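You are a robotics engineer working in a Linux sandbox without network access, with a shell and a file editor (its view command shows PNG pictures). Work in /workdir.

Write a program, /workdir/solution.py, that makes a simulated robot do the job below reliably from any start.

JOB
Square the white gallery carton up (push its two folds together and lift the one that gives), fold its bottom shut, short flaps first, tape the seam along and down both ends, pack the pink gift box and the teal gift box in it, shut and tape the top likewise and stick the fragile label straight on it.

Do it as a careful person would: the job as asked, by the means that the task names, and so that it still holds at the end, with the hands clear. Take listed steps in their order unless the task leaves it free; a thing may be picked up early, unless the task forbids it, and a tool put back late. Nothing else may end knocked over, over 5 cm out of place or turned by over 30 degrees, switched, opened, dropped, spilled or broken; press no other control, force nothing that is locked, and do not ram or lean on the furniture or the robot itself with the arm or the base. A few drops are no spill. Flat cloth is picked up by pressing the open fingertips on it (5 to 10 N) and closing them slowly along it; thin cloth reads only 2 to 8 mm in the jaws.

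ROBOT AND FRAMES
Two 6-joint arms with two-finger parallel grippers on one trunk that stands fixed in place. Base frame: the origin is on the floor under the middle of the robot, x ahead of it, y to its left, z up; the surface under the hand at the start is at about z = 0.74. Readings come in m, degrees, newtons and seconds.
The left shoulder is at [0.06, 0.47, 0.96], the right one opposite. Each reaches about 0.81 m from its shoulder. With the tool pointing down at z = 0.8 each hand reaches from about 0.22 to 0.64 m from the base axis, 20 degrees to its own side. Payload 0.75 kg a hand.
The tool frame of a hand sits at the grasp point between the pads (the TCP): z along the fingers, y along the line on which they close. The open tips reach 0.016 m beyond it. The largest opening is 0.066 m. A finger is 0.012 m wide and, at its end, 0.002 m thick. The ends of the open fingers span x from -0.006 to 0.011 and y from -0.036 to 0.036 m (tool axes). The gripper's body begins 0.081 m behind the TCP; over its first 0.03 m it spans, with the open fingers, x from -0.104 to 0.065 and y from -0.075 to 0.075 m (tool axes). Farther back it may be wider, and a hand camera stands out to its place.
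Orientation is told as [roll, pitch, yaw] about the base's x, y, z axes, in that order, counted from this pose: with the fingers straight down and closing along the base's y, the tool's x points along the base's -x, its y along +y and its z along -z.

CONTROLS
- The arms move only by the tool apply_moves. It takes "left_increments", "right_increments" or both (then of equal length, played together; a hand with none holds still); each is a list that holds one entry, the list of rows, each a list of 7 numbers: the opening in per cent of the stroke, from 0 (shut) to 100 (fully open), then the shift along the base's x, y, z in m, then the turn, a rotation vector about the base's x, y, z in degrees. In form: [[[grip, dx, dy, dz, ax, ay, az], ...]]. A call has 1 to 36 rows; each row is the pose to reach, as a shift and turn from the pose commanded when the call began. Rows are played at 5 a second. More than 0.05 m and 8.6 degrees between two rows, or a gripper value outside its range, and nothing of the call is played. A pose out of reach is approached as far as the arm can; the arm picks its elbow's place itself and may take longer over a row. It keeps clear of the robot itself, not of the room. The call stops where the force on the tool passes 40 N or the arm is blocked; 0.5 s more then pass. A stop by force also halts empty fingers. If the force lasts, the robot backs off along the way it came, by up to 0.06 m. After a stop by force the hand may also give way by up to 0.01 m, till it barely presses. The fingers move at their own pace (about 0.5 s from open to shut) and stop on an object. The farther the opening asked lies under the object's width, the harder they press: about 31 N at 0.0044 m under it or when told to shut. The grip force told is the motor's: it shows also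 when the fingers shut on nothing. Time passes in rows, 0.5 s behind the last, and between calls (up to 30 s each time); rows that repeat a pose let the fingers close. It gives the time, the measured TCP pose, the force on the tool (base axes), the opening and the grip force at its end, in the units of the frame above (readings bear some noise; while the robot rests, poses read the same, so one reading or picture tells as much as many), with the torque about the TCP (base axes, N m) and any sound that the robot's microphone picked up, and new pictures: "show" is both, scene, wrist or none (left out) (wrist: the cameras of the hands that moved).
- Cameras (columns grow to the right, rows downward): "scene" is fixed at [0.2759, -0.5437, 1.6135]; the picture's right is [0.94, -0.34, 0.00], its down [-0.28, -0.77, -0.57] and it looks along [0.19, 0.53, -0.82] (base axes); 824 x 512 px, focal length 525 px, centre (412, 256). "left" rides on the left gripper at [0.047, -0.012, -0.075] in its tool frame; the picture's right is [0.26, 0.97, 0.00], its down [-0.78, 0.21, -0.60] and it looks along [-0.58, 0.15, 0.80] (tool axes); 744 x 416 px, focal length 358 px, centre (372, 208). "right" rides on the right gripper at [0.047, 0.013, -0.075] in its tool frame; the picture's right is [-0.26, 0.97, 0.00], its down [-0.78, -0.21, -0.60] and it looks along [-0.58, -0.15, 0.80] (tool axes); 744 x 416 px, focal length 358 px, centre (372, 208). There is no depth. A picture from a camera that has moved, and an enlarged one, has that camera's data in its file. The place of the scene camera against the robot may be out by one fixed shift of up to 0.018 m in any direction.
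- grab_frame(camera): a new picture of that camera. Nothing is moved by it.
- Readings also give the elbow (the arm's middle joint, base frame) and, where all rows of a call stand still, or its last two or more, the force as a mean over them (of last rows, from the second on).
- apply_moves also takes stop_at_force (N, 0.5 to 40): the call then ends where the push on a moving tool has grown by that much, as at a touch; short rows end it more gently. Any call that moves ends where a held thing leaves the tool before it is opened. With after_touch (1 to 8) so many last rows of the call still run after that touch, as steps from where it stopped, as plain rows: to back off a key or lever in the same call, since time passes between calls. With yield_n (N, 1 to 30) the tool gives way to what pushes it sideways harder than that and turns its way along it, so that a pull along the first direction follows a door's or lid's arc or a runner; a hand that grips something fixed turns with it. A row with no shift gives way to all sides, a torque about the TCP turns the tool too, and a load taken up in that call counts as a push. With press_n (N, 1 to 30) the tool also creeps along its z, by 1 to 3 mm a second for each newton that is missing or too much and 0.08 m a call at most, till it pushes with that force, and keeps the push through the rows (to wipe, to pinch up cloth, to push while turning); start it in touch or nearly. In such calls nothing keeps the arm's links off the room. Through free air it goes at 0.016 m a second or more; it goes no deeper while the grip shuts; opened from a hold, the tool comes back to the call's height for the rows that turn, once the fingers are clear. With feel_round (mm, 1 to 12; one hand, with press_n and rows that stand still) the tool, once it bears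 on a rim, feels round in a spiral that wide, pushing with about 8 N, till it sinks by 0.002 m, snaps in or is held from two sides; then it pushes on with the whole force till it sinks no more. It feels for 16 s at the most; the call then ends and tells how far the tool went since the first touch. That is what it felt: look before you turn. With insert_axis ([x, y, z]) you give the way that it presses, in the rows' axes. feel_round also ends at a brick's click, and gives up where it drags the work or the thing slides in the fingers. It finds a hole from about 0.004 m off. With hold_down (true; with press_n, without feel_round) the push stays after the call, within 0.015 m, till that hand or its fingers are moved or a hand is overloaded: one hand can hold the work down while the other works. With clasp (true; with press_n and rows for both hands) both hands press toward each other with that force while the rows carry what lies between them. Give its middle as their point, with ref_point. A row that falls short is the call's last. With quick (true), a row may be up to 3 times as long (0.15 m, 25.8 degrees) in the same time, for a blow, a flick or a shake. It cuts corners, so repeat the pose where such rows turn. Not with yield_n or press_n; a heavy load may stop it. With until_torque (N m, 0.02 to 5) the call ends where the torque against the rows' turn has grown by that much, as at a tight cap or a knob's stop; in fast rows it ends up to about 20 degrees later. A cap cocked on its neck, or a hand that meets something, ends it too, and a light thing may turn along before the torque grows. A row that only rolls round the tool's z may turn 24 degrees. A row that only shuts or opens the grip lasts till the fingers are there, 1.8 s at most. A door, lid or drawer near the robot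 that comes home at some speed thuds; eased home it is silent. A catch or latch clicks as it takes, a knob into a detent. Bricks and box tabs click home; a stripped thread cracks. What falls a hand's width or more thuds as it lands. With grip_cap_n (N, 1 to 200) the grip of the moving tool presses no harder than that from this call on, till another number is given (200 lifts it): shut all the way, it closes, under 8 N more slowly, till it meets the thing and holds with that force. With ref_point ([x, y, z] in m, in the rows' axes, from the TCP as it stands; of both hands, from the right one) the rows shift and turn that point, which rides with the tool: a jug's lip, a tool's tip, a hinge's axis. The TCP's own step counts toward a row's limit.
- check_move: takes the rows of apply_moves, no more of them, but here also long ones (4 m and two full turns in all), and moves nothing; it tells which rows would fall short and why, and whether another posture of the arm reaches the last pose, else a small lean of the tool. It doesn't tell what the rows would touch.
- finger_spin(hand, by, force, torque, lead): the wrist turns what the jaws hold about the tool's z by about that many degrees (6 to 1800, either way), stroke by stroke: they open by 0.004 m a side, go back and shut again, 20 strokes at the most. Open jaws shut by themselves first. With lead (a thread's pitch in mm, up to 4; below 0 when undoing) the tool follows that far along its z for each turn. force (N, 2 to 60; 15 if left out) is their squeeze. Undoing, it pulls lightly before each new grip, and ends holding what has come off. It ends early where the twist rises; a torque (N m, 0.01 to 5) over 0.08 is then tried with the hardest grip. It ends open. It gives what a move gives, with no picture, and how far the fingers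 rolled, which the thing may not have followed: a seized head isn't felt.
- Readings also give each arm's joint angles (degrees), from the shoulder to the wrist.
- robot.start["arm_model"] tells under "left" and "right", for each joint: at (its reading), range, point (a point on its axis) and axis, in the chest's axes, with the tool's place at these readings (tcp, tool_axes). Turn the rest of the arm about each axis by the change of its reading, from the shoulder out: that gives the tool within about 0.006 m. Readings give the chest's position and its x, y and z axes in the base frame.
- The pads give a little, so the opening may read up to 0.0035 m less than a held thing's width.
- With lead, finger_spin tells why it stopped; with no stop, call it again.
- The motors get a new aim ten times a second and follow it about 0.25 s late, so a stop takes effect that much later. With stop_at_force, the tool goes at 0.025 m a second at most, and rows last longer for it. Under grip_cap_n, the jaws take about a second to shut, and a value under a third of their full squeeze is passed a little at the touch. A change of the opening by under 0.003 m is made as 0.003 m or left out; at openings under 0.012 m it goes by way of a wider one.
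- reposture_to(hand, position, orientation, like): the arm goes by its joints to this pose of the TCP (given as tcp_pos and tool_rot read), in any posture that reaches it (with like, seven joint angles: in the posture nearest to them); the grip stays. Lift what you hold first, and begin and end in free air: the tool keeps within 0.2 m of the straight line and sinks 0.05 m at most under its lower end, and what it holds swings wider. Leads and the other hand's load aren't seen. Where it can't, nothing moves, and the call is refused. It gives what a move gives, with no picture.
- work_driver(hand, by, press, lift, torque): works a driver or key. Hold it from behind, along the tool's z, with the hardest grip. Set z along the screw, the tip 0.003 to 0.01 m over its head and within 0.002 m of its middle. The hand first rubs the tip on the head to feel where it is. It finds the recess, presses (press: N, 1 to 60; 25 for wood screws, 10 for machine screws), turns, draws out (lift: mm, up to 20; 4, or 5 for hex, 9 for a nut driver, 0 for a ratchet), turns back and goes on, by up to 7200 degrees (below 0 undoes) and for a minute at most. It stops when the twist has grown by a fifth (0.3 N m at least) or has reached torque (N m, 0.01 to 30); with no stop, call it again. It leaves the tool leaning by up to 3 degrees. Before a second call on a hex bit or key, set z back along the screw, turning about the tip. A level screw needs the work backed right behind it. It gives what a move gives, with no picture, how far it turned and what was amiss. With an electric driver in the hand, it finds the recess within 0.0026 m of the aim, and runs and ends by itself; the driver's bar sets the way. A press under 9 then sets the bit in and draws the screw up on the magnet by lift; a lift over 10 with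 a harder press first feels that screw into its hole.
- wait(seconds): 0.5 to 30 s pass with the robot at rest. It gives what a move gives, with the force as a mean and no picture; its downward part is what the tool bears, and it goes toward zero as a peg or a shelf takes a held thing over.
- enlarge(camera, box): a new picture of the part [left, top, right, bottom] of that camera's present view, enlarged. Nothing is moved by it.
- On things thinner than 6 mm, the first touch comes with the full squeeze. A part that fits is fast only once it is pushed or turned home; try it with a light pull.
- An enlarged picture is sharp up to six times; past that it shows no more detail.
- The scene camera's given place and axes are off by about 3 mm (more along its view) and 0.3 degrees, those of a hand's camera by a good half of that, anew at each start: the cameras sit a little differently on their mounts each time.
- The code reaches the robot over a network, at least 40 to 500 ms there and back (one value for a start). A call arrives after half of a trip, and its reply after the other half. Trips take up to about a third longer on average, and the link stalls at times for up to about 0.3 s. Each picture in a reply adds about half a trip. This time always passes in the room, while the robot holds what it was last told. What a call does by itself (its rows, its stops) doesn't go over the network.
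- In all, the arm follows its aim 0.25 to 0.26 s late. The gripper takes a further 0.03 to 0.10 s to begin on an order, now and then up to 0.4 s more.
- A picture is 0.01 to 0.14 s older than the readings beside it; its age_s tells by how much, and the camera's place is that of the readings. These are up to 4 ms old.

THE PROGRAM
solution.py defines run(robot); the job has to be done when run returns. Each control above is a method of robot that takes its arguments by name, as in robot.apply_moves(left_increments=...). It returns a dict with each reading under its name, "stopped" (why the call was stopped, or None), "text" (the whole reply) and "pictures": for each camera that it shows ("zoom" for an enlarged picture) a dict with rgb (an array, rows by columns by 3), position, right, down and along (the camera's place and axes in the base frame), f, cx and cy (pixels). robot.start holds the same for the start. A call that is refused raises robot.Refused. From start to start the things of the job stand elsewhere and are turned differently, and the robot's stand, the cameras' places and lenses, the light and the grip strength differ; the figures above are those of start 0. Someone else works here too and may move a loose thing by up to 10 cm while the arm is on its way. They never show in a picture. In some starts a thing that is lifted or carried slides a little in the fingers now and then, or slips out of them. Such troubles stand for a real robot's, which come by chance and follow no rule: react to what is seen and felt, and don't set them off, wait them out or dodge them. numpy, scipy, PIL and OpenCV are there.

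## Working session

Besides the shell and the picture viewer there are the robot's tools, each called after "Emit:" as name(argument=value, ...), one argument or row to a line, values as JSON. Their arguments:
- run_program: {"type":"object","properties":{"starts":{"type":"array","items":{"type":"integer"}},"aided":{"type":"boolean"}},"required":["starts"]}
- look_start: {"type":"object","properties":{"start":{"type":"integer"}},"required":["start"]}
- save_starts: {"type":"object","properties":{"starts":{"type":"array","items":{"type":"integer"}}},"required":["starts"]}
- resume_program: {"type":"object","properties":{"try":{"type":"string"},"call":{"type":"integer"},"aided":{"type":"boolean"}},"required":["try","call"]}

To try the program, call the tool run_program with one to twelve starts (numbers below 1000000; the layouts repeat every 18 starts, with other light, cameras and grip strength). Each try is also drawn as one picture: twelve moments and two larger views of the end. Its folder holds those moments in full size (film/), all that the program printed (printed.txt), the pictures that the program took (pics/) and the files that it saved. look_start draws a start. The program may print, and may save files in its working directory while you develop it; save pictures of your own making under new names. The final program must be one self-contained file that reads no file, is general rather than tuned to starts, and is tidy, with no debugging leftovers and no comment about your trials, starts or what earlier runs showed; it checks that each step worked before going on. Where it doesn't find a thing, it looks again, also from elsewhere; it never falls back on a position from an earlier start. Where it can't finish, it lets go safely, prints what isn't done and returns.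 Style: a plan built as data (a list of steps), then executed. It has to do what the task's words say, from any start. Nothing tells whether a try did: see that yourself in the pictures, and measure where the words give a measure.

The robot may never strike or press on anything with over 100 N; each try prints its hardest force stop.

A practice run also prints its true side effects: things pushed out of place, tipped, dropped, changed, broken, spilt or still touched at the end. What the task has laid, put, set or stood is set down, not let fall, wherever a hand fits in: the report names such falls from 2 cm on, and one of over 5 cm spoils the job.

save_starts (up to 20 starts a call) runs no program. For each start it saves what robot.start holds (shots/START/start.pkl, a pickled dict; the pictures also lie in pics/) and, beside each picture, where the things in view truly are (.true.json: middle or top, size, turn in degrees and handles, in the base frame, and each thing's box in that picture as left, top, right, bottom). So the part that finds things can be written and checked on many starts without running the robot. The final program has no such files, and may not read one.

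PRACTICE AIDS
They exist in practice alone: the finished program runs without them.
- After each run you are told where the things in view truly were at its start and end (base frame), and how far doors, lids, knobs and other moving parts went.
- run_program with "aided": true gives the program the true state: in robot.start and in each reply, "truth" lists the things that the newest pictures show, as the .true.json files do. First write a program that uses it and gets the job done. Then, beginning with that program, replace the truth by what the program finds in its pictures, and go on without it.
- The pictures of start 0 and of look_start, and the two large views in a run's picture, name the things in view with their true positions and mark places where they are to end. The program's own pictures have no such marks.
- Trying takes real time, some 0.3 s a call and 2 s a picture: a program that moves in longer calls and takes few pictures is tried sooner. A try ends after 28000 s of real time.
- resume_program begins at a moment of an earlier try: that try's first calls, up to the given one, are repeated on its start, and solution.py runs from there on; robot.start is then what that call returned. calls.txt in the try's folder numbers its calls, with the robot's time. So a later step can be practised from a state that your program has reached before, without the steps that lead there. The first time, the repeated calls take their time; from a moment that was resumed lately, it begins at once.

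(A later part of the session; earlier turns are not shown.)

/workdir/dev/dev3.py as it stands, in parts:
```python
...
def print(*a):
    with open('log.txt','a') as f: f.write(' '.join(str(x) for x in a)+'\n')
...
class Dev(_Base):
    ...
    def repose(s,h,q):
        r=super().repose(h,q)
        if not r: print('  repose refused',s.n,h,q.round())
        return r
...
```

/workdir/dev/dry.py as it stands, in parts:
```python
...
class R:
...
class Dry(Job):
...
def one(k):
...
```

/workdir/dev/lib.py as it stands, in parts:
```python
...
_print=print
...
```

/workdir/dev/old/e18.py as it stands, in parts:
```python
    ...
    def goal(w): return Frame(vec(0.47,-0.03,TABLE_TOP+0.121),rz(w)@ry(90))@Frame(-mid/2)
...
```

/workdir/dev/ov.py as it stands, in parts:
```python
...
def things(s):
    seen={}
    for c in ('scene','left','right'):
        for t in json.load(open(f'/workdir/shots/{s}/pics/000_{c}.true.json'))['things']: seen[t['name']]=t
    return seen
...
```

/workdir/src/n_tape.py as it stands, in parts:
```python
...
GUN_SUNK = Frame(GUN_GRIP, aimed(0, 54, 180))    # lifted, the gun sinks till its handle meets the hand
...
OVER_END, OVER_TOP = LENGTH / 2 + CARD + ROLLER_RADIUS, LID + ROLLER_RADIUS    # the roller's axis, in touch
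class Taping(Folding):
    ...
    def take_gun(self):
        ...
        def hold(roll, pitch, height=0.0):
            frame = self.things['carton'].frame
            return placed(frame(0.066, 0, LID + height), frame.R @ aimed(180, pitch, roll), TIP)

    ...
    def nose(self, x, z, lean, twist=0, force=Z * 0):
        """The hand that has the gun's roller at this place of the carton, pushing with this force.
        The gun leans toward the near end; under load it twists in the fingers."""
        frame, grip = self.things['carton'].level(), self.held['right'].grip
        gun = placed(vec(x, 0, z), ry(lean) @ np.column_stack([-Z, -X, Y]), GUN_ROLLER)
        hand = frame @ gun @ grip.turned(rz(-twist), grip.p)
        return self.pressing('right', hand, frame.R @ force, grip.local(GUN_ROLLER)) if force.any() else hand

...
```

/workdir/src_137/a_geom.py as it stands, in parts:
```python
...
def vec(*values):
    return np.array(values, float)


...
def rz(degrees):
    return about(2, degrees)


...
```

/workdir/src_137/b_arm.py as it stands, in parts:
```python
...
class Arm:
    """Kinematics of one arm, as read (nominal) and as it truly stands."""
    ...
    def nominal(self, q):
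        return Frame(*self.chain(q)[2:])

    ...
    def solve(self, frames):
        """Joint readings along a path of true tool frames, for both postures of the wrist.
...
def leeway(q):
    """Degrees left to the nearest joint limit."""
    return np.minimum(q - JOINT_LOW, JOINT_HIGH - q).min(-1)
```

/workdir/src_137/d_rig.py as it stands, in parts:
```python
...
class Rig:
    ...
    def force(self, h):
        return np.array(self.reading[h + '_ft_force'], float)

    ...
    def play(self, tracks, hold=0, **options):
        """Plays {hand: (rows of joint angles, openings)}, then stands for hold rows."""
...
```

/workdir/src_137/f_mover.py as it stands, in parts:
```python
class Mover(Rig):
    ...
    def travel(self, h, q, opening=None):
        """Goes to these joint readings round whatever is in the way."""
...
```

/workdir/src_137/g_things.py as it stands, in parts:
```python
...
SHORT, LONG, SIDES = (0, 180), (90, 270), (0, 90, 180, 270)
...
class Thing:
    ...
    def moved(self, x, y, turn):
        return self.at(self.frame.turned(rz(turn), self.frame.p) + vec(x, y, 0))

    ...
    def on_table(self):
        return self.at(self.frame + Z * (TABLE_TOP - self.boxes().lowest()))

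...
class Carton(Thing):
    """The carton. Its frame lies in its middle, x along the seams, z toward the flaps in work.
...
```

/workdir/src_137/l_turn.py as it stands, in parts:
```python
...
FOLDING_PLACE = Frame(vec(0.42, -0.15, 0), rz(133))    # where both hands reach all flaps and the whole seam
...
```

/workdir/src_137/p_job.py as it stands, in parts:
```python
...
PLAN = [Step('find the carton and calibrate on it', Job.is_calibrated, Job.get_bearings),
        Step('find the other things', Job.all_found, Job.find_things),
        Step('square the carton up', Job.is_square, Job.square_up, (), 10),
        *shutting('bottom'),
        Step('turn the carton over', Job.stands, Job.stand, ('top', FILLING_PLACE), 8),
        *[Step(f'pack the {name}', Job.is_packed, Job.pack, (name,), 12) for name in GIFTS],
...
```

Emit:
run_program(
  starts=[123,118,111],
)

```text
start 123: the program ran to its end; ended at 50 s after 55 calls; force stops 0; side effects: none; picture: runs/139_start123/film.png
truly, at the start (base frame, m): white gallery carton middle [0.42, -0.12, 0.742], turned -90.0 degrees; pink gift box middle [0.311, 0.145, 0.757], turned -89.0 degrees; white gallery carton inside top [0.375, -0.12, 0.813], turned -90.0 degrees; teal gift box middle [0.435, 0.158, 0.757], turned -94.0 degrees; fragile label middle [0.536, 0.142, 0.815], turned -86.0 degrees; white gallery carton back wall middle [0.42, -0.26, 0.751], turned to 178.0 degrees (shut 90.0, open 0.0); white gallery carton left wall middle [0.42, -0.09, 0.748], turned to 2.0 degrees (shut 90.0, open 0.0); white gallery carton front bottom flap middle [0.334, -0.12, 0.742], turned to 0.0 degrees (shut 90.0, open 0.0); white gallery carton back bottom flap middle [0.334, -0.26, 0.751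], turned to 0.0 degrees (shut 90.0, open 0.0); white gallery carton left bottom flap middle [0.338, -0.09, 0.748], turned to 0.0 degrees (shut 90.0, open 0.0); label feeder middle [0.562, 0.144, 0.777], turned -86.0 degrees; white gallery carton front top flap middle [0.506, -0.12, 0.742], turned to 0.0 degrees (shut 90.0, open 0.0); white gallery carton left top flap middle [0.502, -0.09, 0.748], turned to 0.0 degrees (shut 90.0, open 0.0); white gallery carton back top flap middle [0.506, -0.26, 0.751], turned to 0.0 degrees (shut 90.0, open 0.0); carton leaflet middle [0.766, -0.194, 0.873], turned -89.0 degrees
truly, at the end (base frame, m): white gallery carton middle [0.42, -0.12, 0.742], turned -90.0 degrees; pink gift box middle [0.311, 0.145, 0.757], turned -89.0 degrees; white gallery carton inside top [0.375, -0.12, 0.813], turned -90.0 degrees; teal gift box middle [0.435, 0.158, 0.757], turned -94.0 degrees; fragile label middle [0.536, 0.142, 0.815], turned -86.0 degrees; carton leaflet middle [0.766, -0.194, 0.873], turned -89.0 degrees; white gallery carton back top flap middle [0.506, -0.26, 0.751], turned to 0.0 degrees (shut 90.0, open 0.0); label feeder middle [0.562, 0.144, 0.777], turned -86.0 degrees; white gallery carton back wall middle [0.42, -0.26, 0.751], turned to 178.0 degrees (shut 90.0, open 0.0); white gallery carton front top flap middle [0.506, -0.12, 0.742], turned to 0.0 degrees (shut 90.0, open 0.0); white gallery carton left top flap middle [0.502, -0.09, 0.748], turned to 0.0 degrees (shut 90.0, open 0.0); white gallery carton left wall middle [0.42, -0.09, 0.748], turned to 2.0 degrees (shut 90.0, open 0.0); white gallery carton back bottom flap middle [0.334, -0.26, 0.751], turned to 0.0 degrees (shut 90.0, open 0.0); red tape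 gun middle [0.451, -0.552, 0.769], turned -23.0 degrees; white gallery carton left bottom flap middle [0.338, -0.09, 0.748], turned to 0.0 degrees (shut 90.0, open 0.0); white gallery carton front bottom flap middle [0.334, -0.12, 0.742], turned to 0.0 degrees (shut 90.0, open 0.0)
truly, parts that move: white gallery carton back wall turns from 90 (shut) to 0 (open) degrees: 178 at the start, 178 to 178 on the way, 178 at the end; white gallery carton left wall turns from 90 (shut) to 0 (open) degrees: 2 at the start, 2 to 2 on the way, 2 at the end; white gallery carton front bottom flap turns from 90 (shut) to 0 (open) degrees: 0 at the start, 0 to 0 on the way, 0 at the end; white gallery carton back bottom flap turns from 90 (shut) to 0 (open) degrees: 0 at the start, 0 to 0 on the way, 0 at the end; white gallery carton left bottom flap turns from 90 (shut) to 0 (open) degrees: 0 at the start, 0 to 0 on the way, 0 at the end; white gallery carton front top flap turns from 90 (shut) to 0 (open) degrees: 0 at the start, 0 to 0 on the way, 0 at the end; white gallery carton left top flap turns from 90 (shut) to 0 (open) degrees: 0 at the start, 0 to 0 on the way, 0 at the end; white gallery carton back top flap turns from 90 (shut) to 0 (open) degrees: 0 at the start, 0 to 0 on the way, 0 at the end

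start 118: the program ran to its end; ended at 57 s after 55 calls; force stops 0; side effects: none; picture: runs/139_start118/film.png
truly, at the start (base frame, m): white gallery carton middle [0.47, -0.07, 0.742], turned -90.0 degrees; pink gift box middle [0.384, 0.211, 0.757], turned -86.0 degrees; white gallery carton inside top [0.425, -0.07, 0.813], turned -90.0 degrees; teal gift box middle [0.47, 0.209, 0.757], turned -83.0 degrees; fragile label middle [0.586, 0.203, 0.815], turned -84.0 degrees; white gallery carton left bottom flap middle [0.388, -0.04, 0.748], turned to 0.0 degrees (shut 90.0, open 0.0); white gallery carton front bottom flap middle [0.384, -0.07, 0.742], turned to 0.0 degrees (shut 90.0, open 0.0); white gallery carton left wall middle [0.47, -0.04, 0.748], turned to 2.0 degrees (shut 90.0, open 0.0); white gallery carton back bottom flap middle [0.384, -0.21, 0.751], turned to 0.0 degrees (shut 90.0, open 0.0); label feeder middle [0.612, 0.205, 0.777], turned -84.0 degrees; white gallery carton back wall middle [0.47, -0.21, 0.751], turned to 178.0 degrees (shut 90.0, open 0.0); white gallery carton left top flap middle [0.552, -0.04, 0.748], turned to 0.0 degrees (shut 90.0, open 0.0); white gallery carton front top flap middle [0.556, -0.07, 0.742], turned to 0.0 degrees (shut 90.0, open 0.0); white gallery carton back top flap middle [0.556, -0.21, 0.751], turned to 0.0 degrees (shut 90.0, open 0.0)
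truly, at the end (base frame, m): white gallery carton middle [0.47, -0.07, 0.742], turned -90.0 degrees; pink gift box middle [0.384, 0.211, 0.757], turned -86.0 degrees; white gallery carton inside top [0.425, -0.07, 0.813], turned -90.0 degrees; teal gift box middle [0.47, 0.209, 0.757], turned -83.0 degrees; fragile label middle [0.586, 0.203, 0.815], turned -84.0 degrees; white gallery carton back top flap middle [0.556, -0.21, 0.751], turned to 0.0 degrees (shut 90.0, open 0.0); carton leaflet middle [0.822, -0.146, 0.873], turned -88.0 degrees; white gallery carton back wall middle [0.47, -0.21, 0.751], turned to 178.0 degrees (shut 90.0, open 0.0); label feeder middle [0.612, 0.205, 0.777], turned -84.0 degrees; white gallery carton front top flap middle [0.556, -0.07, 0.742], turned to 0.0 degrees (shut 90.0, open 0.0); red tape gun middle [0.512, -0.501, 0.769], turned -17.0 degrees; white gallery carton back bottom flap middle [0.384, -0.21, 0.751], turned to 0.0 degrees (shut 90.0, open 0.0); white gallery carton left top flap middle [0.552, -0.04, 0.748], turned to 0.0 degrees (shut 90.0, open 0.0); white gallery carton left wall middle [0.47, -0.04, 0.748], turned to 2.0 degrees (shut 90.0, open 0.0); white gallery carton front bottom flap middle [0.384, -0.07, 0.742], turned to 0.0 degrees (shut 90.0, open 0.0); white gallery carton left bottom flap middle [0.388, -0.04, 0.748], turned to 0.0 degrees (shut 90.0, open 0.0)
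truly, parts that move: white gallery carton left bottom flap turns from 90 (shut) to 0 (open) degrees: 0 at the start, 0 to 0 on the way, 0 at the end; white gallery carton front bottom flap turns from 90 (shut) to 0 (open) degrees: 0 at the start, 0 to 0 on the way, 0 at the end; white gallery carton left wall turns from 90 (shut) to 0 (open) degrees: 2 at the start, 2 to 2 on the way, 2 at the end; white gallery carton back bottom flap turns from 90 (shut) to 0 (open) degrees: 0 at the start, 0 to 0 on the way, 0 at the end; white gallery carton back wall turns from 90 (shut) to 0 (open) degrees: 178 at the start, 178 to 178 on the way, 178 at the end; white gallery carton left top flap turns from 90 (shut) to 0 (open) degrees: 0 at the start, 0 to 0 on the way, 0 at the end; white gallery carton front top flap turns from 90 (shut) to 0 (open) degrees: 0 at the start, 0 to 0 on the way, 0 at the end; white gallery carton back top flap turns from 90 (shut) to 0 (open) degrees: 0 at the start, 0 to 0 on the way, 0 at the end

start 111: the program ran to its end; ended at 68 s after 55 calls; force stops 0; side effects: none; picture: runs/139_start111/film.png
truly, at the start (base frame, m): white gallery carton middle [0.42, -0.02, 0.742], turned -90.0 degrees; pink gift box middle [0.307, 0.255, 0.757], turned -101.0 degrees; white gallery carton inside top [0.375, -0.02, 0.813], turned -90.0 degrees; teal gift box middle [0.438, 0.261, 0.757], turned -112.0 degrees; fragile label middle [0.54, 0.263, 0.815], turned -86.0 degrees; label feeder middle [0.566, 0.265, 0.777], turned -86.0 degrees; white gallery carton left bottom flap middle [0.338, 0.01, 0.748], turned to 0.0 degrees (shut 90.0, open 0.0); white gallery carton front bottom flap middle [0.334, -0.02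, 0.742], turned to 0.0 degrees (shut 90.0, open 0.0); white gallery carton left wall middle [0.42, 0.01, 0.748], turned to 2.0 degrees (shut 90.0, open 0.0); white gallery carton back bottom flap middle [0.334, -0.16, 0.751], turned to 0.0 degrees (shut 90.0, open 0.0); white gallery carton right bottom flap middle [0.338, -0.19, 0.744], turned to -0.0 degrees (shut 90.0, open 0.0); white gallery carton back wall middle [0.42, -0.16, 0.751], turned to 178.0 degrees (shut 90.0, open 0.0); white gallery carton left top flap middle [0.502, 0.01, 0.748], turned to 0.0 degrees (shut 90.0, open 0.0); white gallery carton front top flap middle [0.506, -0.02, 0.742], turned to 0.0 degrees (shut 90.0, open 0.0); white gallery carton right wall middle [0.42, -0.19, 0.744], turned to 2.0 degrees (shut 90.0, open 0.0); white gallery carton back top flap middle [0.506, -0.16, 0.751], turned to 0.0 degrees (shut 90.0, open 0.0)
truly, at the end (base frame, m): pink gift box middle [0.307, 0.255, 0.757], turned -101.0 degrees; white gallery carton inside top [0.375, -0.02, 0.813], turned -90.0 degrees; teal gift box middle [0.438, 0.261, 0.757], turned -112.0 degrees; fragile label middle [0.54, 0.263, 0.815], turned -86.0 degrees; label feeder middle [0.566, 0.265, 0.777], turned -86.0 degrees; white gallery carton back top flap middle [0.506, -0.16, 0.751], turned to 0.0 degrees (shut 90.0, open 0.0); carton leaflet middle [0.785, -0.097, 0.873], turned -86.0 degrees; red tape gun middle [0.463, -0.438, 0.769], turned 0.0 degrees; white gallery carton back wall middle [0.42, -0.16, 0.751], turned to 178.0 degrees (shut 90.0, open 0.0); white gallery carton front top flap middle [0.506, -0.02, 0.742], turned to 0.0 degrees (shut 90.0, open 0.0); white gallery carton left top flap middle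 [0.502, 0.01, 0.748], turned to 0.0 degrees (shut 90.0, open 0.0); white gallery carton back bottom flap middle [0.334, -0.16, 0.751], turned to 0.0 degrees (shut 90.0, open 0.0); white gallery carton left wall middle [0.42, 0.01, 0.748], turned to 2.0 degrees (shut 90.0, open 0.0); white gallery carton front bottom flap middle [0.334, -0.02, 0.742], turned to 0.0 degrees (shut 90.0, open 0.0); white gallery carton left bottom flap middle [0.338, 0.01, 0.748], turned to 0.0 degrees (shut 90.0, open 0.0)
truly, parts that move: white gallery carton left bottom flap turns from 90 (shut) to 0 (open) degrees: 0 at the start, 0 to 0 on the way, 0 at the end; white gallery carton front bottom flap turns from 90 (shut) to 0 (open) degrees: 0 at the start, 0 to 0 on the way, 0 at the end; white gallery carton left wall turns from 90 (shut) to 0 (open) degrees: 2 at the start, 2 to 2 on the way, 2 at the end; white gallery carton back bottom flap turns from 90 (shut) to 0 (open) degrees: 0 at the start, 0 to 0 on the way, 0 at the end; white gallery carton right bottom flap turns from 90 (shut) to 0 (open) degrees: -0 at the start, -0 to -0 on the way, -0 at the end; white gallery carton back wall turns from 90 (shut) to 0 (open) degrees: 178 at the start, 178 to 178 on the way, 178 at the end; white gallery carton left top flap turns from 90 (shut) to 0 (open) degrees: 0 at the start, 0 to 0 on the way, 0 at the end; white gallery carton front top flap turns from 90 (shut) to 0 (open) degrees: 0 at the start, 0 to 0 on the way, 0 at the end
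```

```bash
cd /workdir && cat > dev/t6.py <<'E'
exec(open('/workdir/dev/lib.py').read())
a=Arm('right')
def J(q,pt=Z*0):
    return np.array([a.nominal(q+0.01*j)(pt)-a.nominal(q)(pt) for j in np.eye(6)[:3]])/np.radians(0.01)
for s in (123,118,111):
    D=np.array([l.split() for l in open(f'/workdir/runs/139_start{s}/log.txt') if l[0].isdigit()],float)
    print(s)
    for k in range(0,len(D),4):
        o=f'{D[k,0]:.0f} {D[k,1]:.0f} '
        for r in D[k:k+4]:
            q,F=r[4:10],r[10:13]; t=J(q)@F
            o+=f'| {r[2]:+.0f}{r[3]:+.0f} F{np.linalg.norm(F):3.0f} t{t[1]:5.1f}{t[2]:5.1f} '
        print(o)
E
python3 dev/t6.py
```

```text
123
10 90 | +1+1 F  5 t -1.5 -1.5 | -1+1 F 15 t  1.1 -3.0 | -1-1 F  6 t  2.3  1.7 | +1-1 F 14 t  0.3  3.4 
25 70 | +1+1 F  5 t -1.7 -1.6 | -1+1 F 19 t  0.8 -3.6 | -1-1 F  8 t  3.1  2.3 | +1-1 F 17 t  0.3  3.5 
40 55 | +1+1 F  6 t -2.0 -1.7 | -1+1 F 23 t  0.3 -3.8 | -1-1 F  7 t  3.4  2.0 | +1-1 F 22 t  0.4  3.9 
45 45 | +1+1 F  4 t -2.0 -1.2 | -1+1 F 25 t  0.5 -3.5 | -1-1 F  7 t  3.6  2.3 | +1-1 F 25 t  1.9  4.5 
50 40 | +1+1 F  7 t -2.7 -2.1 | -1+1 F 29 t -0.3 -4.2 | -1-1 F  8 t  3.7  2.4 | +1-1 F 28 t  1.8  4.5 
54 34 | +1+1 F  6 t -2.5 -1.8 | -1+1 F 29 t  0.1 -3.7 | -1-1 F  7 t  3.1  1.1 | +1-1 F 28 t  1.5  3.9 
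118
10 90 | +1+1 F  4 t -1.3 -1.2 | -1+1 F 12 t  0.8 -2.5 | -1-1 F  6 t  2.0  0.5 | +1-1 F 11 t -0.3  2.4 
25 70 | +1+1 F  4 t -1.8 -1.3 | -1+1 F 16 t  1.0 -2.6 | -1-1 F  5 t  2.4  1.1 | +1-1 F 14 t  0.1  2.8 
40 55 | +1+1 F  3 t -1.7 -1.0 | -1+1 F 20 t  0.8 -3.0 | -1-1 F  5 t  2.5  1.0 | +1-1 F 17 t  0.3  2.9 
45 45 | +1+1 F  3 t -1.5 -1.0 | -1+1 F 22 t  0.1 -3.1 | -1-1 F  5 t  2.7  1.3 | +1-1 F 20 t  0.7  3.2 
50 40 | +1+1 F  4 t -1.9 -1.2 | -1+1 F 24 t  0.1 -3.2 | -1-1 F  6 t  3.0  1.2 | +1-1 F 21 t  0.8  3.2 
54 34 | +1+1 F  3 t -1.7 -0.9 | -1+1 F 13 t  1.4 -1.0 | -1-1 F  5 t  3.0  1.4 | +1-1 F 23 t  1.1  3.2 
111
10 90 | +1+1 F  4 t -1.3 -1.1 | -1+1 F 13 t  0.6 -2.9 | -1-1 F  6 t  2.2  1.1 | +1-1 F 11 t -0.0  2.7 
25 70 | +1+1 F  4 t -1.8 -1.2 | -1+1 F 17 t  0.6 -3.2 | -1-1 F  5 t  2.4  1.5 | +1-1 F 14 t  0.3  2.9 
40 55 | +1+1 F  3 t -1.3 -0.5 | -1+1 F 20 t  0.8 -3.0 | -1-1 F  6 t  2.5  0.8 | +1-1 F 18 t  0.5  3.3 
45 45 | +1+1 F  4 t -2.2 -1.4 | -1+1 F 24 t  0.1 -3.5 | -1-1 F  6 t  3.3  1.6 | +1-1 F 21 t -0.1  2.9 
50 40 | +1+1 F  4 t -1.8 -1.1 | -1+1 F 24 t  0.5 -2.9 | -1-1 F  6 t  3.1  1.5 | +1-1 F 23 t  1.2  3.5 
54 34 | +1+1 F  5 t -2.2 -1.4 | -1+1 F 27 t  0.4 -3.1 | -1-1 F  5 t  2.7  1.1 | +1-1 F 23 t  1.0  3.3 
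```

```bash
cd /workdir && cat > dev/x9.py <<'E'
def experiment(g):
    h='right'
    g.take_gun()
    g.travel(h,vec(8,10,90,54,93,-31))
    for lean,elbow in ((35,65),(42,55),(48,47),(52,41),(56,35)):
        q=vec(8,lean,elbow,54,93,-31); d=vec(0,-0.5,1,0,0,0)*5
        o=f'{lean} {elbow}: '
        for speed in (0.5,1,2,5):
            for a,b in ((q-d,q+d),(q+d,q-d)):
                def run(to,v):
                    fr=g.goal[h]; n=max(1,int(np.abs(to-fr).max()/v)); g.play({h:([fr+(to-fr)*(k+1)/n for k in range(n)],[0.0]*n)})
                for _ in range(6):
                    try: run(a,0.5 if abs(a-g.goal[h]).max()<12 else 2); break
                    except Trouble: g.repose(h,g.q(h))
                try: run(b,speed); o+=f' {speed}:{np.linalg.norm(g.force(h)):.0f}'
                except Trouble as e: o+=f' {speed}:STOP'; g.repose(h,g.q(h))
        print(o, g.force(h), g.reading['right_wrist_torque'])
E
dev/mk dev/x9.py
```

```text
built
```

Emit:
resume_program(
  try="138_start123",
  call=222,
)

```text
start 123: the program ran to its end; ended at 631 s after 98 calls; force stops 4, the hardest at 40 N; side effects: pk gun is still touched; picture: runs/140_start123/film.png
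truly, at the start (base frame, m): white gallery carton middle [0.42, -0.12, 0.742], turned -90.0 degrees; pink gift box middle [0.311, 0.145, 0.757], turned -89.0 degrees; white gallery carton inside top [0.375, -0.12, 0.813], turned -90.0 degrees; teal gift box middle [0.435, 0.158, 0.757], turned -94.0 degrees; fragile label middle [0.536, 0.142, 0.815], turned -86.0 degrees; white gallery carton back wall middle [0.42, -0.26, 0.751], turned to 178.0 degrees (shut 90.0, open 0.0); white gallery carton left wall middle [0.42, -0.09, 0.748], turned to 2.0 degrees (shut 90.0, open 0.0); white gallery carton front bottom flap middle [0.334, -0.12, 0.742], turned to 0.0 degrees (shut 90.0, open 0.0); white gallery carton back bottom flap middle [0.334, -0.26, 0.751], turned to 0.0 degrees (shut 90.0, open 0.0); white gallery carton left bottom flap middle [0.338, -0.09, 0.748], turned to 0.0 degrees (shut 90.0, open 0.0); label feeder middle [0.562, 0.144, 0.777], turned -86.0 degrees; white gallery carton front top flap middle [0.506, -0.12, 0.742], turned to 0.0 degrees (shut 90.0, open 0.0); white gallery carton left top flap middle [0.502, -0.09, 0.748], turned to 0.0 degrees (shut 90.0, open 0.0); white gallery carton back top flap middle [0.506, -0.26, 0.751], turned to 0.0 degrees (shut 90.0, open 0.0); carton leaflet middle [0.766, -0.194, 0.873], turned -89.0 degrees
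truly, at the end (base frame, m): white gallery carton middle [0.553, -0.017, 0.861], turned 153.0 degrees; pink gift box middle [0.311, 0.145, 0.757], turned -89.0 degrees; teal gift box middle [0.435, 0.158, 0.757], turned -94.0 degrees; fragile label middle [0.536, 0.142, 0.815], turned -86.0 degrees; red tape gun middle [0.587, -0.238, 0.912], turned 152.0 degrees; white gallery carton left bottom flap middle [0.578, -0.108, 0.906], turned to 92.8 degrees (shut 90.0, open 0.0); white gallery carton left wall middle [0.609, -0.125, 0.861], turned to 87.2 degrees (shut 90.0, open 0.0); white gallery carton back bottom flap middle [0.494, -0.12, 0.938], turned to 43.3 degrees (shut 90.0, open 0.0); white gallery carton back wall middle [0.483, -0.142, 0.861], turned to 92.8 degrees (shut 90.0, open 0.0); carton leaflet middle [0.766, -0.194, 0.873], turned -89.0 degrees; white gallery carton left top flap middle [0.609, -0.125, 0.779], turned to 0.0 degrees (shut 90.0, open 0.0); white gallery carton front bottom flap middle [0.542, -0.039, 0.938], turned to 44.0 degrees (shut 90.0, open 0.0); white gallery carton back top flap middle [0.483, -0.142, 0.775], turned to -0.3 degrees (shut 90.0, open 0.0); white gallery carton right bottom flap middle [0.458, -0.051, 0.906], turned to 92.9 degrees (shut 90.0, open 0.0); white gallery carton right wall middle [0.427, -0.033, 0.861], turned to 87.2 degrees (shut 90.0, open 0.0); white gallery carton front top flap middle [0.553, -0.017, 0.775], turned to 0.6 degrees (shut 90.0, open 0.0)
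truly, parts that move: white gallery carton back wall turns from 90 (shut) to 0 (open) degrees: 178 at the start, 45 to 178 on the way, 92.8 at the end; white gallery carton left wall turns from 90 (shut) to 0 (open) degrees: 2 at the start, 2 to 135 on the way, 87.2 at the end; white gallery carton front bottom flap turns from 90 (shut) to 0 (open) degrees: 0 at the start, -1.4 to 77.6 on the way, 44 at the end; white gallery carton back bottom flap turns from 90 (shut) to 0 (open) degrees: 0 at the start, -1.4 to 76.4 on the way, 43.3 at the end; white gallery carton left bottom flap turns from 90 (shut) to 0 (open) degrees: 0 at the start, 0 to 155.5 on the way, 92.8 at the end; white gallery carton front top flap turns from 90 (shut) to 0 (open) degrees: 0 at the start, -1.2 to 2.4 on the way, 0.6 at the end; white gallery carton left top flap turns from 90 (shut) to 0 (open) degrees: 0 at the start, 0 to 0 on the way, 0 at the end; white gallery carton back top flap turns from 90 (shut) to 0 (open) degrees: 0 at the start, -1.8 to 4.3 on the way, -0.3 at the end
```

```bash
cd /workdir; dev/log 140 30 200
```

```text
#### 140_start123
resumed (np.float64(0.0006), -138, '/workdir/runs/138_start123/st/222.pkl')
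   223 r taking_the_gun [-7, 10]
  see 226 gun 2v b0.96 s0.05 T[ 451 -552  769] yaw-23.0 tilt0 d[-7  4  0] dyaw0.6
35 65:  0.5:23 0.5:9 1:21 1:22 2:21 2:23 5:22 5:22 [-21.1  -3.6  -5.7] [-0.03, -0.19, 0.07]
42 55:  0.5:25 0.5:25 1:25 1:26 2:26 2:24 5:25 5:26 [-24.9  -2.8  -7.3] [-0.22, -0.39, -0.17]
48 47:  0.5:29 0.5:28 1:29 1:26 2:28 2:29 5:27 5:28 [-27.   -3.9  -7.5] [-0.17, -0.41, -0.14]
  STOP 294 stopped in row 5 (right hand): the force on the tool passed its limit at 40 N (the readings are from after the
  STOP 299 stopped in row 2 (right hand): the force on the tool passed its limit at 40 N (the readings are from after the
52 41:  0.5:31 0.5:12 1:30 1:29 2:STOP 2:10 5:STOP 5:29 [-27.9  -4.4  -6.5] [-0.29, 0.01, 0.21]
  STOP 312 stopped in row 5 (right hand): the force on the tool passed its limit at 40 N (the readings are from after the
  STOP 317 stopped in row 2 (right hand): the force on the tool passed its limit at 40 N (the readings are from after the
56 35:  0.5:33 0.5:15 1:31 1:22 2:STOP 2:31 5:STOP 5:29 [-28.2  -4.8  -5.9] [-0.15, -0.33, -0.17]
end call 320 real 175 cpu 1
```

```bash
cd /workdir && cat dev/dry.py | sed -n 1,110p; cat dev/t5.py
```

```text
"dry run with ideal perception: dry.py [starts] [v]"
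exec(open('/workdir/dev/lib.py').read())
import traceback
V='v' in sys.argv
def print(*a):
    if V: _print(*a)
LAY=pickle.load(open('/workdir/dev/layouts.pkl','rb'))
class R:
    class Refused(Exception): pass
class Dry(Job):
    def __init__(s,k):
        r=R(); r.start=pickle.load(open(f'/workdir/shots/{k}/start.pkl','rb')); s.started=False
        super().__init__(r); s.started=True; s.overview=s.view('scene',r.start['pictures']['scene']); s.T=T=LAY[k]; s.calls=0; s.rows=0; s.low=[]; s.taped=set(); s.pics=0
        for h in HANDS: s.command[h]=s.read_pose(h)
        c=T['carton']; C=flat_carton().moved(0,0,c['yaw']+90); s.things={'carton':C.at(C.frame+vec(*(c['centre'][:2]-C.base().p[:2]),0))}
        s.things['board']=Thing(Frame(vec(c['centre'][0]+0.27,0,TABLE_TOP)),BOARD_SHAPE)
        for n in GIFTS: s.things[n]=Gift(Frame([*T[n]['centre'][:2],.74],rz(T[n]['yaw'])),n[:4])
        t=T['red tape gun']; s.things['gun']=Gun(Frame(t['centre'],rz(t['yaw'])))
        t=T['fragile label']; s.things['feeder']=Feeder(Frame(t['centre'],rz(t['yaw']+90)))
        s.calibrated=True
    def q(s,h): return s.goal[h] if s.started else super().q(h)
    def pose(s,h):
        f=s.aim(h)
        if sys._getframe(1).f_code.co_name=='lift_fold' and h=='right': return f+Z*(TABLE_TOP-f(fingertip(-1))[2])
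        if sys._getframe(1).f_code.co_name=='tape': return f+Z*(s.things['carton'].frame.p[2]+LID-f(TIP)[2])
        return f
    def tip_height(s,h): s.k=getattr(s,'k',0)+1; return (0,0.006,0.003)[min(s.k-1,2)]
    def least_fold(s,sides,*hands): s.glance('carton',*hands); return min(s.things['carton'].flaps[x,1] for x in sides)
    def call(s,name,**k): s.calls+=1; return {'stopped':None,'text':''}
    def play(s,tracks,hold=0,**o):
        s.rows+=len(s.orders(tracks))
        f=sys._getframe(1)
        while f.f_code.co_name in('move','go','sweep','press','travel','approach','close_in','lift_off','roll','hover','along'): f=f.f_back
        for h,(q,op) in tracks.items():
            q=np.array(q); b=arm_boxes(s.arms[h],q,s.tool(h,max(op),1))
            parts={'trunk':TRUNK,**{n:t.boxes() for n,t in s.things.items() if n not in('carton','label')}}
            if len(tracks)==1: parts['other']=s.own_boxes(other(h))
            else: parts['other']=arm_boxes(s.arms[other(h)],np.array(tracks[other(h)][0]),s.tool(other(h),min(tracks[other(h)][1])))
            for n,p in parts.items():
                d=b.gaps(p,0.02).min()
                if d<0.003 and not (f.f_code.co_name=='tip_over' and n=='other') and not (n in GIFTS+('gun','feeder') and f.f_code.co_name in('take','take_gift','take_gun','release','put_down','put_in','relay','shift_gift','lay_label')): s.low.append(f'{f.f_code.co_name}:{f.f_lineno} {h[0]}-{n} {d*1000:.0f}')
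        super().play(tracks,hold,**o)
    def width(s,h): return s.opening[h]
    def take(s,h,name,widths,force=0): s.opening[h]=np.mean(widths); w=s.width; s.width=lambda h:np.mean(widths); super().take(h,name,widths); del s.width
    def glance(s,name,*hands):
        s.clear_view(s.things[name].edges()[0],[h for h in HANDS if h not in hands]); s.pics+=1+len(hands); return True
    def see_gun(s,*a): return True
    def label_on_feeder(s): s.glance('feeder'); return s.label_state=='waiting'
    def see_held(s,*a): return True
    def adopt(s,*a): return True
    def inspect(s,*a): return True
    def picture(s,*a): return None
    def roller(s,twist=0): r=super().roller(twist); r[2]=max(r[2],OVER_TOP-0.004) if abs(r[0])<0.103 and not sys._getframe(1).f_code.co_name=='tape_near_wall' and sys._getframe(2).f_code.co_name!='tape_near_wall' else r[2]; r[0]=OVER_END if sys._getframe(1).f_code.co_name=='tape_near_wall' else r[0]; return r
    def is_taped(s):
        if s.end not in s.taped: return False
        c=s.things['carton']
        for h,sg in (('right',-1),('left',1)): s.travel(h,s.lookouts(h,c.frame(sg*0.08,0,0.04),[0.24],c.frame.R@unit(Z+X*sg),20)[0],STROKE); s.rest(h)
        return True
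    def tape(s): super().tape(); s.taped.add(s.end)
    def is_packed(s,n):
        if s.in_carton(n): s.travel('right',s.lookouts('right',s.things['carton'].frame(0,0,-0.01),[0.3],Z,15)[0],STROKE); s.rest('right'); b=s.things.pop(n); s.contents[n]=b.at(s.things['carton'].frame.inverse()@b.frame); return True
    def approach(s,h,path,*a,**k):
        o=super().approach(h,path,*a,**k); print('    ',h,path.__name__,[x for x in o if not isinstance(x,Frame)],round(s.best,2)); s.scores.append((float(round(s.best,2)),path.__name__)); return o
    def choose(s,*a,**k):
        if a[1].__name__==os.environ.get('WHY'):
            globals()['print']=_print
            for o in a[2][eval(os.environ.get('SL','slice(4)'))]: _print([x for x in o if not isinstance(x,Frame)]); why(s,a[0],a[1](*o),a[3],a[4] if len(a)>4 else ())
            globals()['print']=lambda *a:0
        r=super().choose(*a,**k); s.best=r[0][0]; return r
def one(k):
    g=Dry(k); g.scores=[]; t0=time.time()
    try:
        for st in PLAN[2:]:
            print(st.what,g.calls)
            for a in range(7):
                if getattr(g,st.check.__name__)(*st.arguments): break
                getattr(g,st.act.__name__)(*st.arguments)
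                for h in HANDS: g.withdraw(h)
            else: raise Trouble('not achieved')
        res='ok'
    except Trouble as e:
        res=f'{st.what}: {e} '+str([f'{f.name}:{f.lineno}' for f in traceback.extract_tb(e.__traceback__)][1:-1])
        if 'w' in sys.argv:
            tb=e.__traceback__
            while tb.tb_next: tb=tb.tb_next
            L=tb.tb_frame.f_locals
            if 'options' in L:
                _print(len(L['options']),'options'); globals()['print']=_print
                for o in L['options'][:int(os.environ.get('N',4))]: _print(o); why(g,L['h'],L['path'](*o),L['opening'],L['ignore'])
    _print(k,res,[x for x in sorted(set(g.scores)) if x[0]<0.4],sorted(set(g.low)),flush=True)
if __name__=='__main__':
    ks=[int(x) for x in sys.argv[1:] if x.isdigit()] or range(18)
    import multiprocessing as mp
    if len(ks)==1: one(ks[0])
    else:
        with mp.Pool(2) as p: p.map(one,ks,1)
"the steps after the long flaps with the carton displaced"
src=open('/workdir/dev/dry.py').read(); exec(src[:src.index("if __name__")])
import multiprocessing as mp
def one(a):
    dx,dy,dpsi=a
    g=Dry(3); g.scores=[]; g.end='top'; g.gun_home=g.things['gun'].frame; g.things['gun']=g.things['gun'].at(g.things['gun'].frame+Y*min(0,GUN_PARKED-g.things['gun'].frame.p[1]))
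    for n in GIFTS: del g.things[n]
    g.things['carton']=Carton(FOLDING_PLACE,2,{(s,e):90 if e<0 or s in SHORT else 45 for s in SIDES for e in(1,-1)},90).on_table().moved(dx,dy,dpsi)
    for h in HANDS: g.rest(h)
    st_=g.steepest; leans=[]
    g.steepest=lambda *a:(leans.append(st_(*a)),leans[-1])[1]
    res='ok'
    try:
        for st in PLAN[13:]:
            for a_ in range(st.attempts):
                if getattr(g,st.check.__name__)(*st.arguments): break
                getattr(g,st.act.__name__)(*st.arguments)
                for h in HANDS: g.withdraw(h)
    except Trouble as e: res=f'FAIL {st.what}: {e}'
    _print(a,res,leans,sorted(set(g.low)) or '',flush=True)
if __name__=='__main__':
    with mp.Pool(2) as p: p.map(one,[(0,0,0),(0,0,10),(0,0,-10)]+[(round(r*cosd(a),3),round(r*sind(a),3),0) for r in (.04,.09) for a in range(0,360,45)],1)
```

```bash
cd /workdir && cat > dev/t6.py <<'E'
"elbow angle and leeway at the two walls"
src=open('/workdir/dev/dry.py').read(); exec(src[:src.index("if __name__")])
g=Dry(3); g.hold('right','gun',g.things.pop('gun'),GUN_SUNK)
for end in ('bottom','top'):
  for dx,dy,dp in ((0,0,0),(.015,.005,0),(-.015,0,0),(-.015,-.015,0),(0,-.02,0),(0,0,-6),(0,0,6)):
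    g.things['carton']=Carton(FOLDING_PLACE,2,{(s,e):90 if e>0 or end=='top' else 0 for s in SIDES for e in(1,-1)},90).on_table().moved(dx,dy,dp)
    def el(fr):
        q=max(g.arms['right'].solve(fr),key=lambda q:np.nan_to_num(leeway(q).min(),nan=-99))
        return f'{q[:,2].min():3.0f}/{leeway(q).min():3.0f}'
    _print(end,dx,dy,dp,'far',*[f'{l}:'+el([g.nose(-OVER_END-0.025,0.025,l),g.nose(-OVER_END-.006,0,l),g.nose(-OVER_END,.05,l)]) for l in (-55,-49,-43,-37)],
      ' near',*[f'{l}:'+el([g.nose(OVER_END+.008,z,l) for z in (OVER_TOP+.008,0)]) for l in (75,69,63,57)])
E
python3 dev/t6.py; grep -h "starting_the_strip" runs/13[2-8]*/log.txt | awk '{print $NF}' | sort | uniq -c
```

```text
bottom 0 0 0 far -55: 37/ 11 -49: 44/ 18 -43: 50/ 24 -37: 55/ 30  near 75: 46/ 11 69: 49/ 17 63: 52/ 23 57: 55/ 28
bottom 0.015 0.005 0 far -55: 17/  2 -49: 32/ 12 -43: 40/ 19 -37: 47/ 26  near 75: 44/ 10 69: 46/ 16 63: 49/ 21 57: 52/ 27
bottom -0.015 0 0 far -55: 47/ 17 -49: 52/ 23 -43: 57/ 28 -37: 62/ 34  near 75: 46/ 11 69: 49/ 17 63: 52/ 23 57: 55/ 28
bottom -0.015 -0.015 0 far -55: 46/ 16 -49: 51/ 22 -43: 56/ 28 -37: 61/ 33  near 75: 54/ 15 69: 56/ 20 63: 59/ 26 57: 61/ 30
bottom 0 -0.02 0 far -55: 34/ 10 -49: 42/ 17 -43: 48/ 23 -37: 54/ 29  near 75: 57/ 16 69: 59/ 22 63: 61/ 27 57: 64/ 32
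bottom 0 0 -6 far -55: 60/ 23 -49: 63/ 29 -43: 67/ 34 -37: 70/ 39  near 75:nan/nan 69:nan/nan 63: 19/  9 57: 30/ 17
bottom 0 0 6 far -55:nan/nan -49:nan/nan -43:nan/nan -37: 32/ 18  near 75: 66/ 21 69: 67/ 26 63: 69/ 31 57: 70/ 36
top 0 0 0 far -55: 42/  8 -49: 50/ 15 -43: 57/ 21 -37: 64/ 27  near 75: 50/  4 69: 55/ 11 63: 60/ 17 57: 64/ 23
top 0.015 0.005 0 far -55: 30/  1 -49: 41/ 10 -43: 50/ 17 -37: 57/ 24  near 75: 48/  3 69: 53/ 10 63: 57/ 16 57: 62/ 22
top -0.015 0 0 far -55: 52/ 12 -49: 58/ 19 -43: 64/ 25 -37: 70/ 31  near 75: 50/  4 69: 55/ 11 63: 59/ 17 57: 64/ 23
top -0.015 -0.015 0 far -55: 50/ 11 -49: 57/ 18 -43: 63/ 24 -37: 69/ 30  near 75: 57/  8 69: 62/ 14 63: 66/ 20 57: 70/ 26
top 0 -0.02 0 far -55: 40/  6 -49: 49/ 14 -43: 56/ 21 -37: 63/ 27  near 75: 60/  9 69: 64/ 15 63: 68/ 21 57: 72/ 27
top 0 0 -6 far -55: 63/ 18 -49: 68/ 24 -43: 73/ 30 -37: 77/ 35  near 75:nan/nan 69: 27/ -2 63: 38/  7 57: 45/ 14
top 0 0 6 far -55:nan/nan -49:nan/nan -43: 34/  9 -37: 46/ 18  near 75: 69/ 13 69: 72/ 19 63: 75/ 25 57: 78/ 30
      1 [-37]
      1 [-40]
      1 [-43]
      9 [-49]
      3 [-52]
      1 [-55]
      1 [-58]
```

```bash
cd /workdir && cat > dev/t6.py <<'E'
"least elbow angle for each path"
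src=open('/workdir/dev/dry.py').read(); exec(src[:src.index("if __name__")])
import multiprocessing as mp
_c=Dry.choose; EL={}
def choose(s,*a,**k):
    r=_c(s,*a,**k); key=a[0][0]+':'+a[1].__name__; e=int(r[0][2][:,2].min()); EL[key]=min(EL.get(key,(999,)),(e,round(r[0][0],2))); return r
Dry.choose=choose
def go(a):
    global FOLDING_PLACE,PLAN
    FOLDING_PLACE.p[:2]=a[:2]; FOLDING_PLACE.R[:]=rz(a[2]); EL.clear(); one(3); _print(a,[f'{k} {v[0]} {v[1]}' for k,v in EL.items() if v[0]<58],flush=True)
with mp.Pool(2) as p: p.map(go,[(.42,-.15,133),(.41,-.15,133),(.41,-.16,133),(.40,-.155,134)],1)
E
python3 dev/t6.py; grep -h -A1 "^== [56] \|^== 1[23] " runs/13[2-8]*/log.txt | grep see | grep -o "T\[.*psi[0-9]*" | awk '{printf "%s | ",$0}'
```

```text
3 ok [] []
(0.42, -0.15, 133) ['r:bending_a_flap 57 0.95', 'r:folding_a_short_flap 35 0.56', 'l:folding_a_short_flap 43 0.9', 'l:a_look 44 0.9', 'l:folding_a_long_flap 39 0.65', 'r:starting_the_strip 36 0.62', 'r:ending_the_strip 47 0.95', 'l:steadying_the_carton 42 0.78', 'l:relaying_a_box 54 0.78', 'r:packing_a_box 48 0.72', 'l:dabbing_the_label 50 0.43']
3 ok [] []
(0.41, -0.15, 133) ['r:folding_a_short_flap 39 0.77', 'l:folding_a_short_flap 45 0.94', 'l:a_look 45 0.95', 'l:folding_a_long_flap 43 0.81', 'r:starting_the_strip 44 0.91', 'r:ending_the_strip 47 0.95', 'l:steadying_the_carton 45 0.82', 'l:relaying_a_box 54 0.78', 'r:packing_a_box 48 0.72', 'l:dabbing_the_label 54 0.57']
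3 ok [] []
(0.41, -0.16, 133) ['r:folding_a_short_flap 41 0.85', 'l:folding_a_short_flap 44 0.86', 'l:a_look 52 0.9', 'l:folding_a_long_flap 37 0.61', 'r:starting_the_strip 42 0.89', 'r:ending_the_strip 51 0.97', 'l:relaying_a_box 54 0.78', 'r:packing_a_box 48 0.72', 'l:dabbing_the_label 50 0.44']
3 ok [] []
(0.4, -0.155, 134) ['r:folding_a_short_flap 44 0.94', 'l:folding_a_short_flap 44 0.94', 'l:a_look 44 0.89', 'l:folding_a_long_flap 45 0.82', 'r:starting_the_strip 42 0.66', 'r:ending_the_strip 52 0.97', 'l:steadying_the_carton 43 0.82', 'l:relaying_a_box 54 0.78', 'r:packing_a_box 48 0.72', 'l:dabbing_the_label 56 0.64']
T[ 425 -156  861] psi135 | T[ 429 -150  861] psi133 | T[ 432 -151  861] psi134 | T[ 428 -152  792] psi133 | T[ 427 -152  792] psi133 | T[ 426 -152  792] psi133 | T[ 419 -147  861] psi134 | T[ 420 -145  861] psi132 | T[ 429 -148  861] psi134 | T[ 429 -151  861] psi134 | T[ 423 -148  792] psi133 | T[ 427 -148  792] psi134 | T[ 428 -155  861] psi134 | T[ 437 -150  861] psi136 | T[ 441 -152  861] psi138 | T[ 448 -156  861] psi140 | T[ 433 -157  792] psi133 | T[ 432 -158  792] psi133 | T[ 433 -158  792] psi133 | T[ 420 -155  861] psi135 | T[ 423 -152  861] psi134 | T[ 427 -152  861] psi135 | T[ 418 -145  792] psi133 | T[ 390 -178  792] psi138 | T[ 362 -211  792] psi143 | T[ 362 -214  792] psi142 | T[ 362 -214  792] psi142 | T[ 429 -154  861] psi133 | T[ 432 -152  861] psi131 | T[ 436 -152  861] psi132 | T[ 430 -154  792] psi132 | T[ 437 -149  792] psi130 | T[ 437 -149  792] psi130 | T[ 424 -159  861] psi134 | T[ 430 -154  861] psi133 | T[ 433 -153  861] psi133 | T[ 424 -154  792] psi134 | T[ 427 -153  792] psi135 | T[ 428 -154  792] psi135 | T[ 390 -178  792] psi138 | T[ 420 -152  792] psi | T[ 418 -150  792] psi | T[ 417 -150  792] psi | T[ 416 -149  792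] psi | T[ 390 -178  792] psi138 | T[ 421 -155  792] psi132 | T[ 421 -155  792] psi132 | T[ 422 -155  792] psi132 | T[ 423 -155  861] psi133 | T[ 431 -146  861] psi132 | T[ 433 -145  861] psi132 | T[ 430 -156  861] psi135 | T[ 438 -149  861] psi134 | T[447 -16 861] psi80 | T[438 -14 861] psi78 | T[428 -10 861] psi79 | 
```

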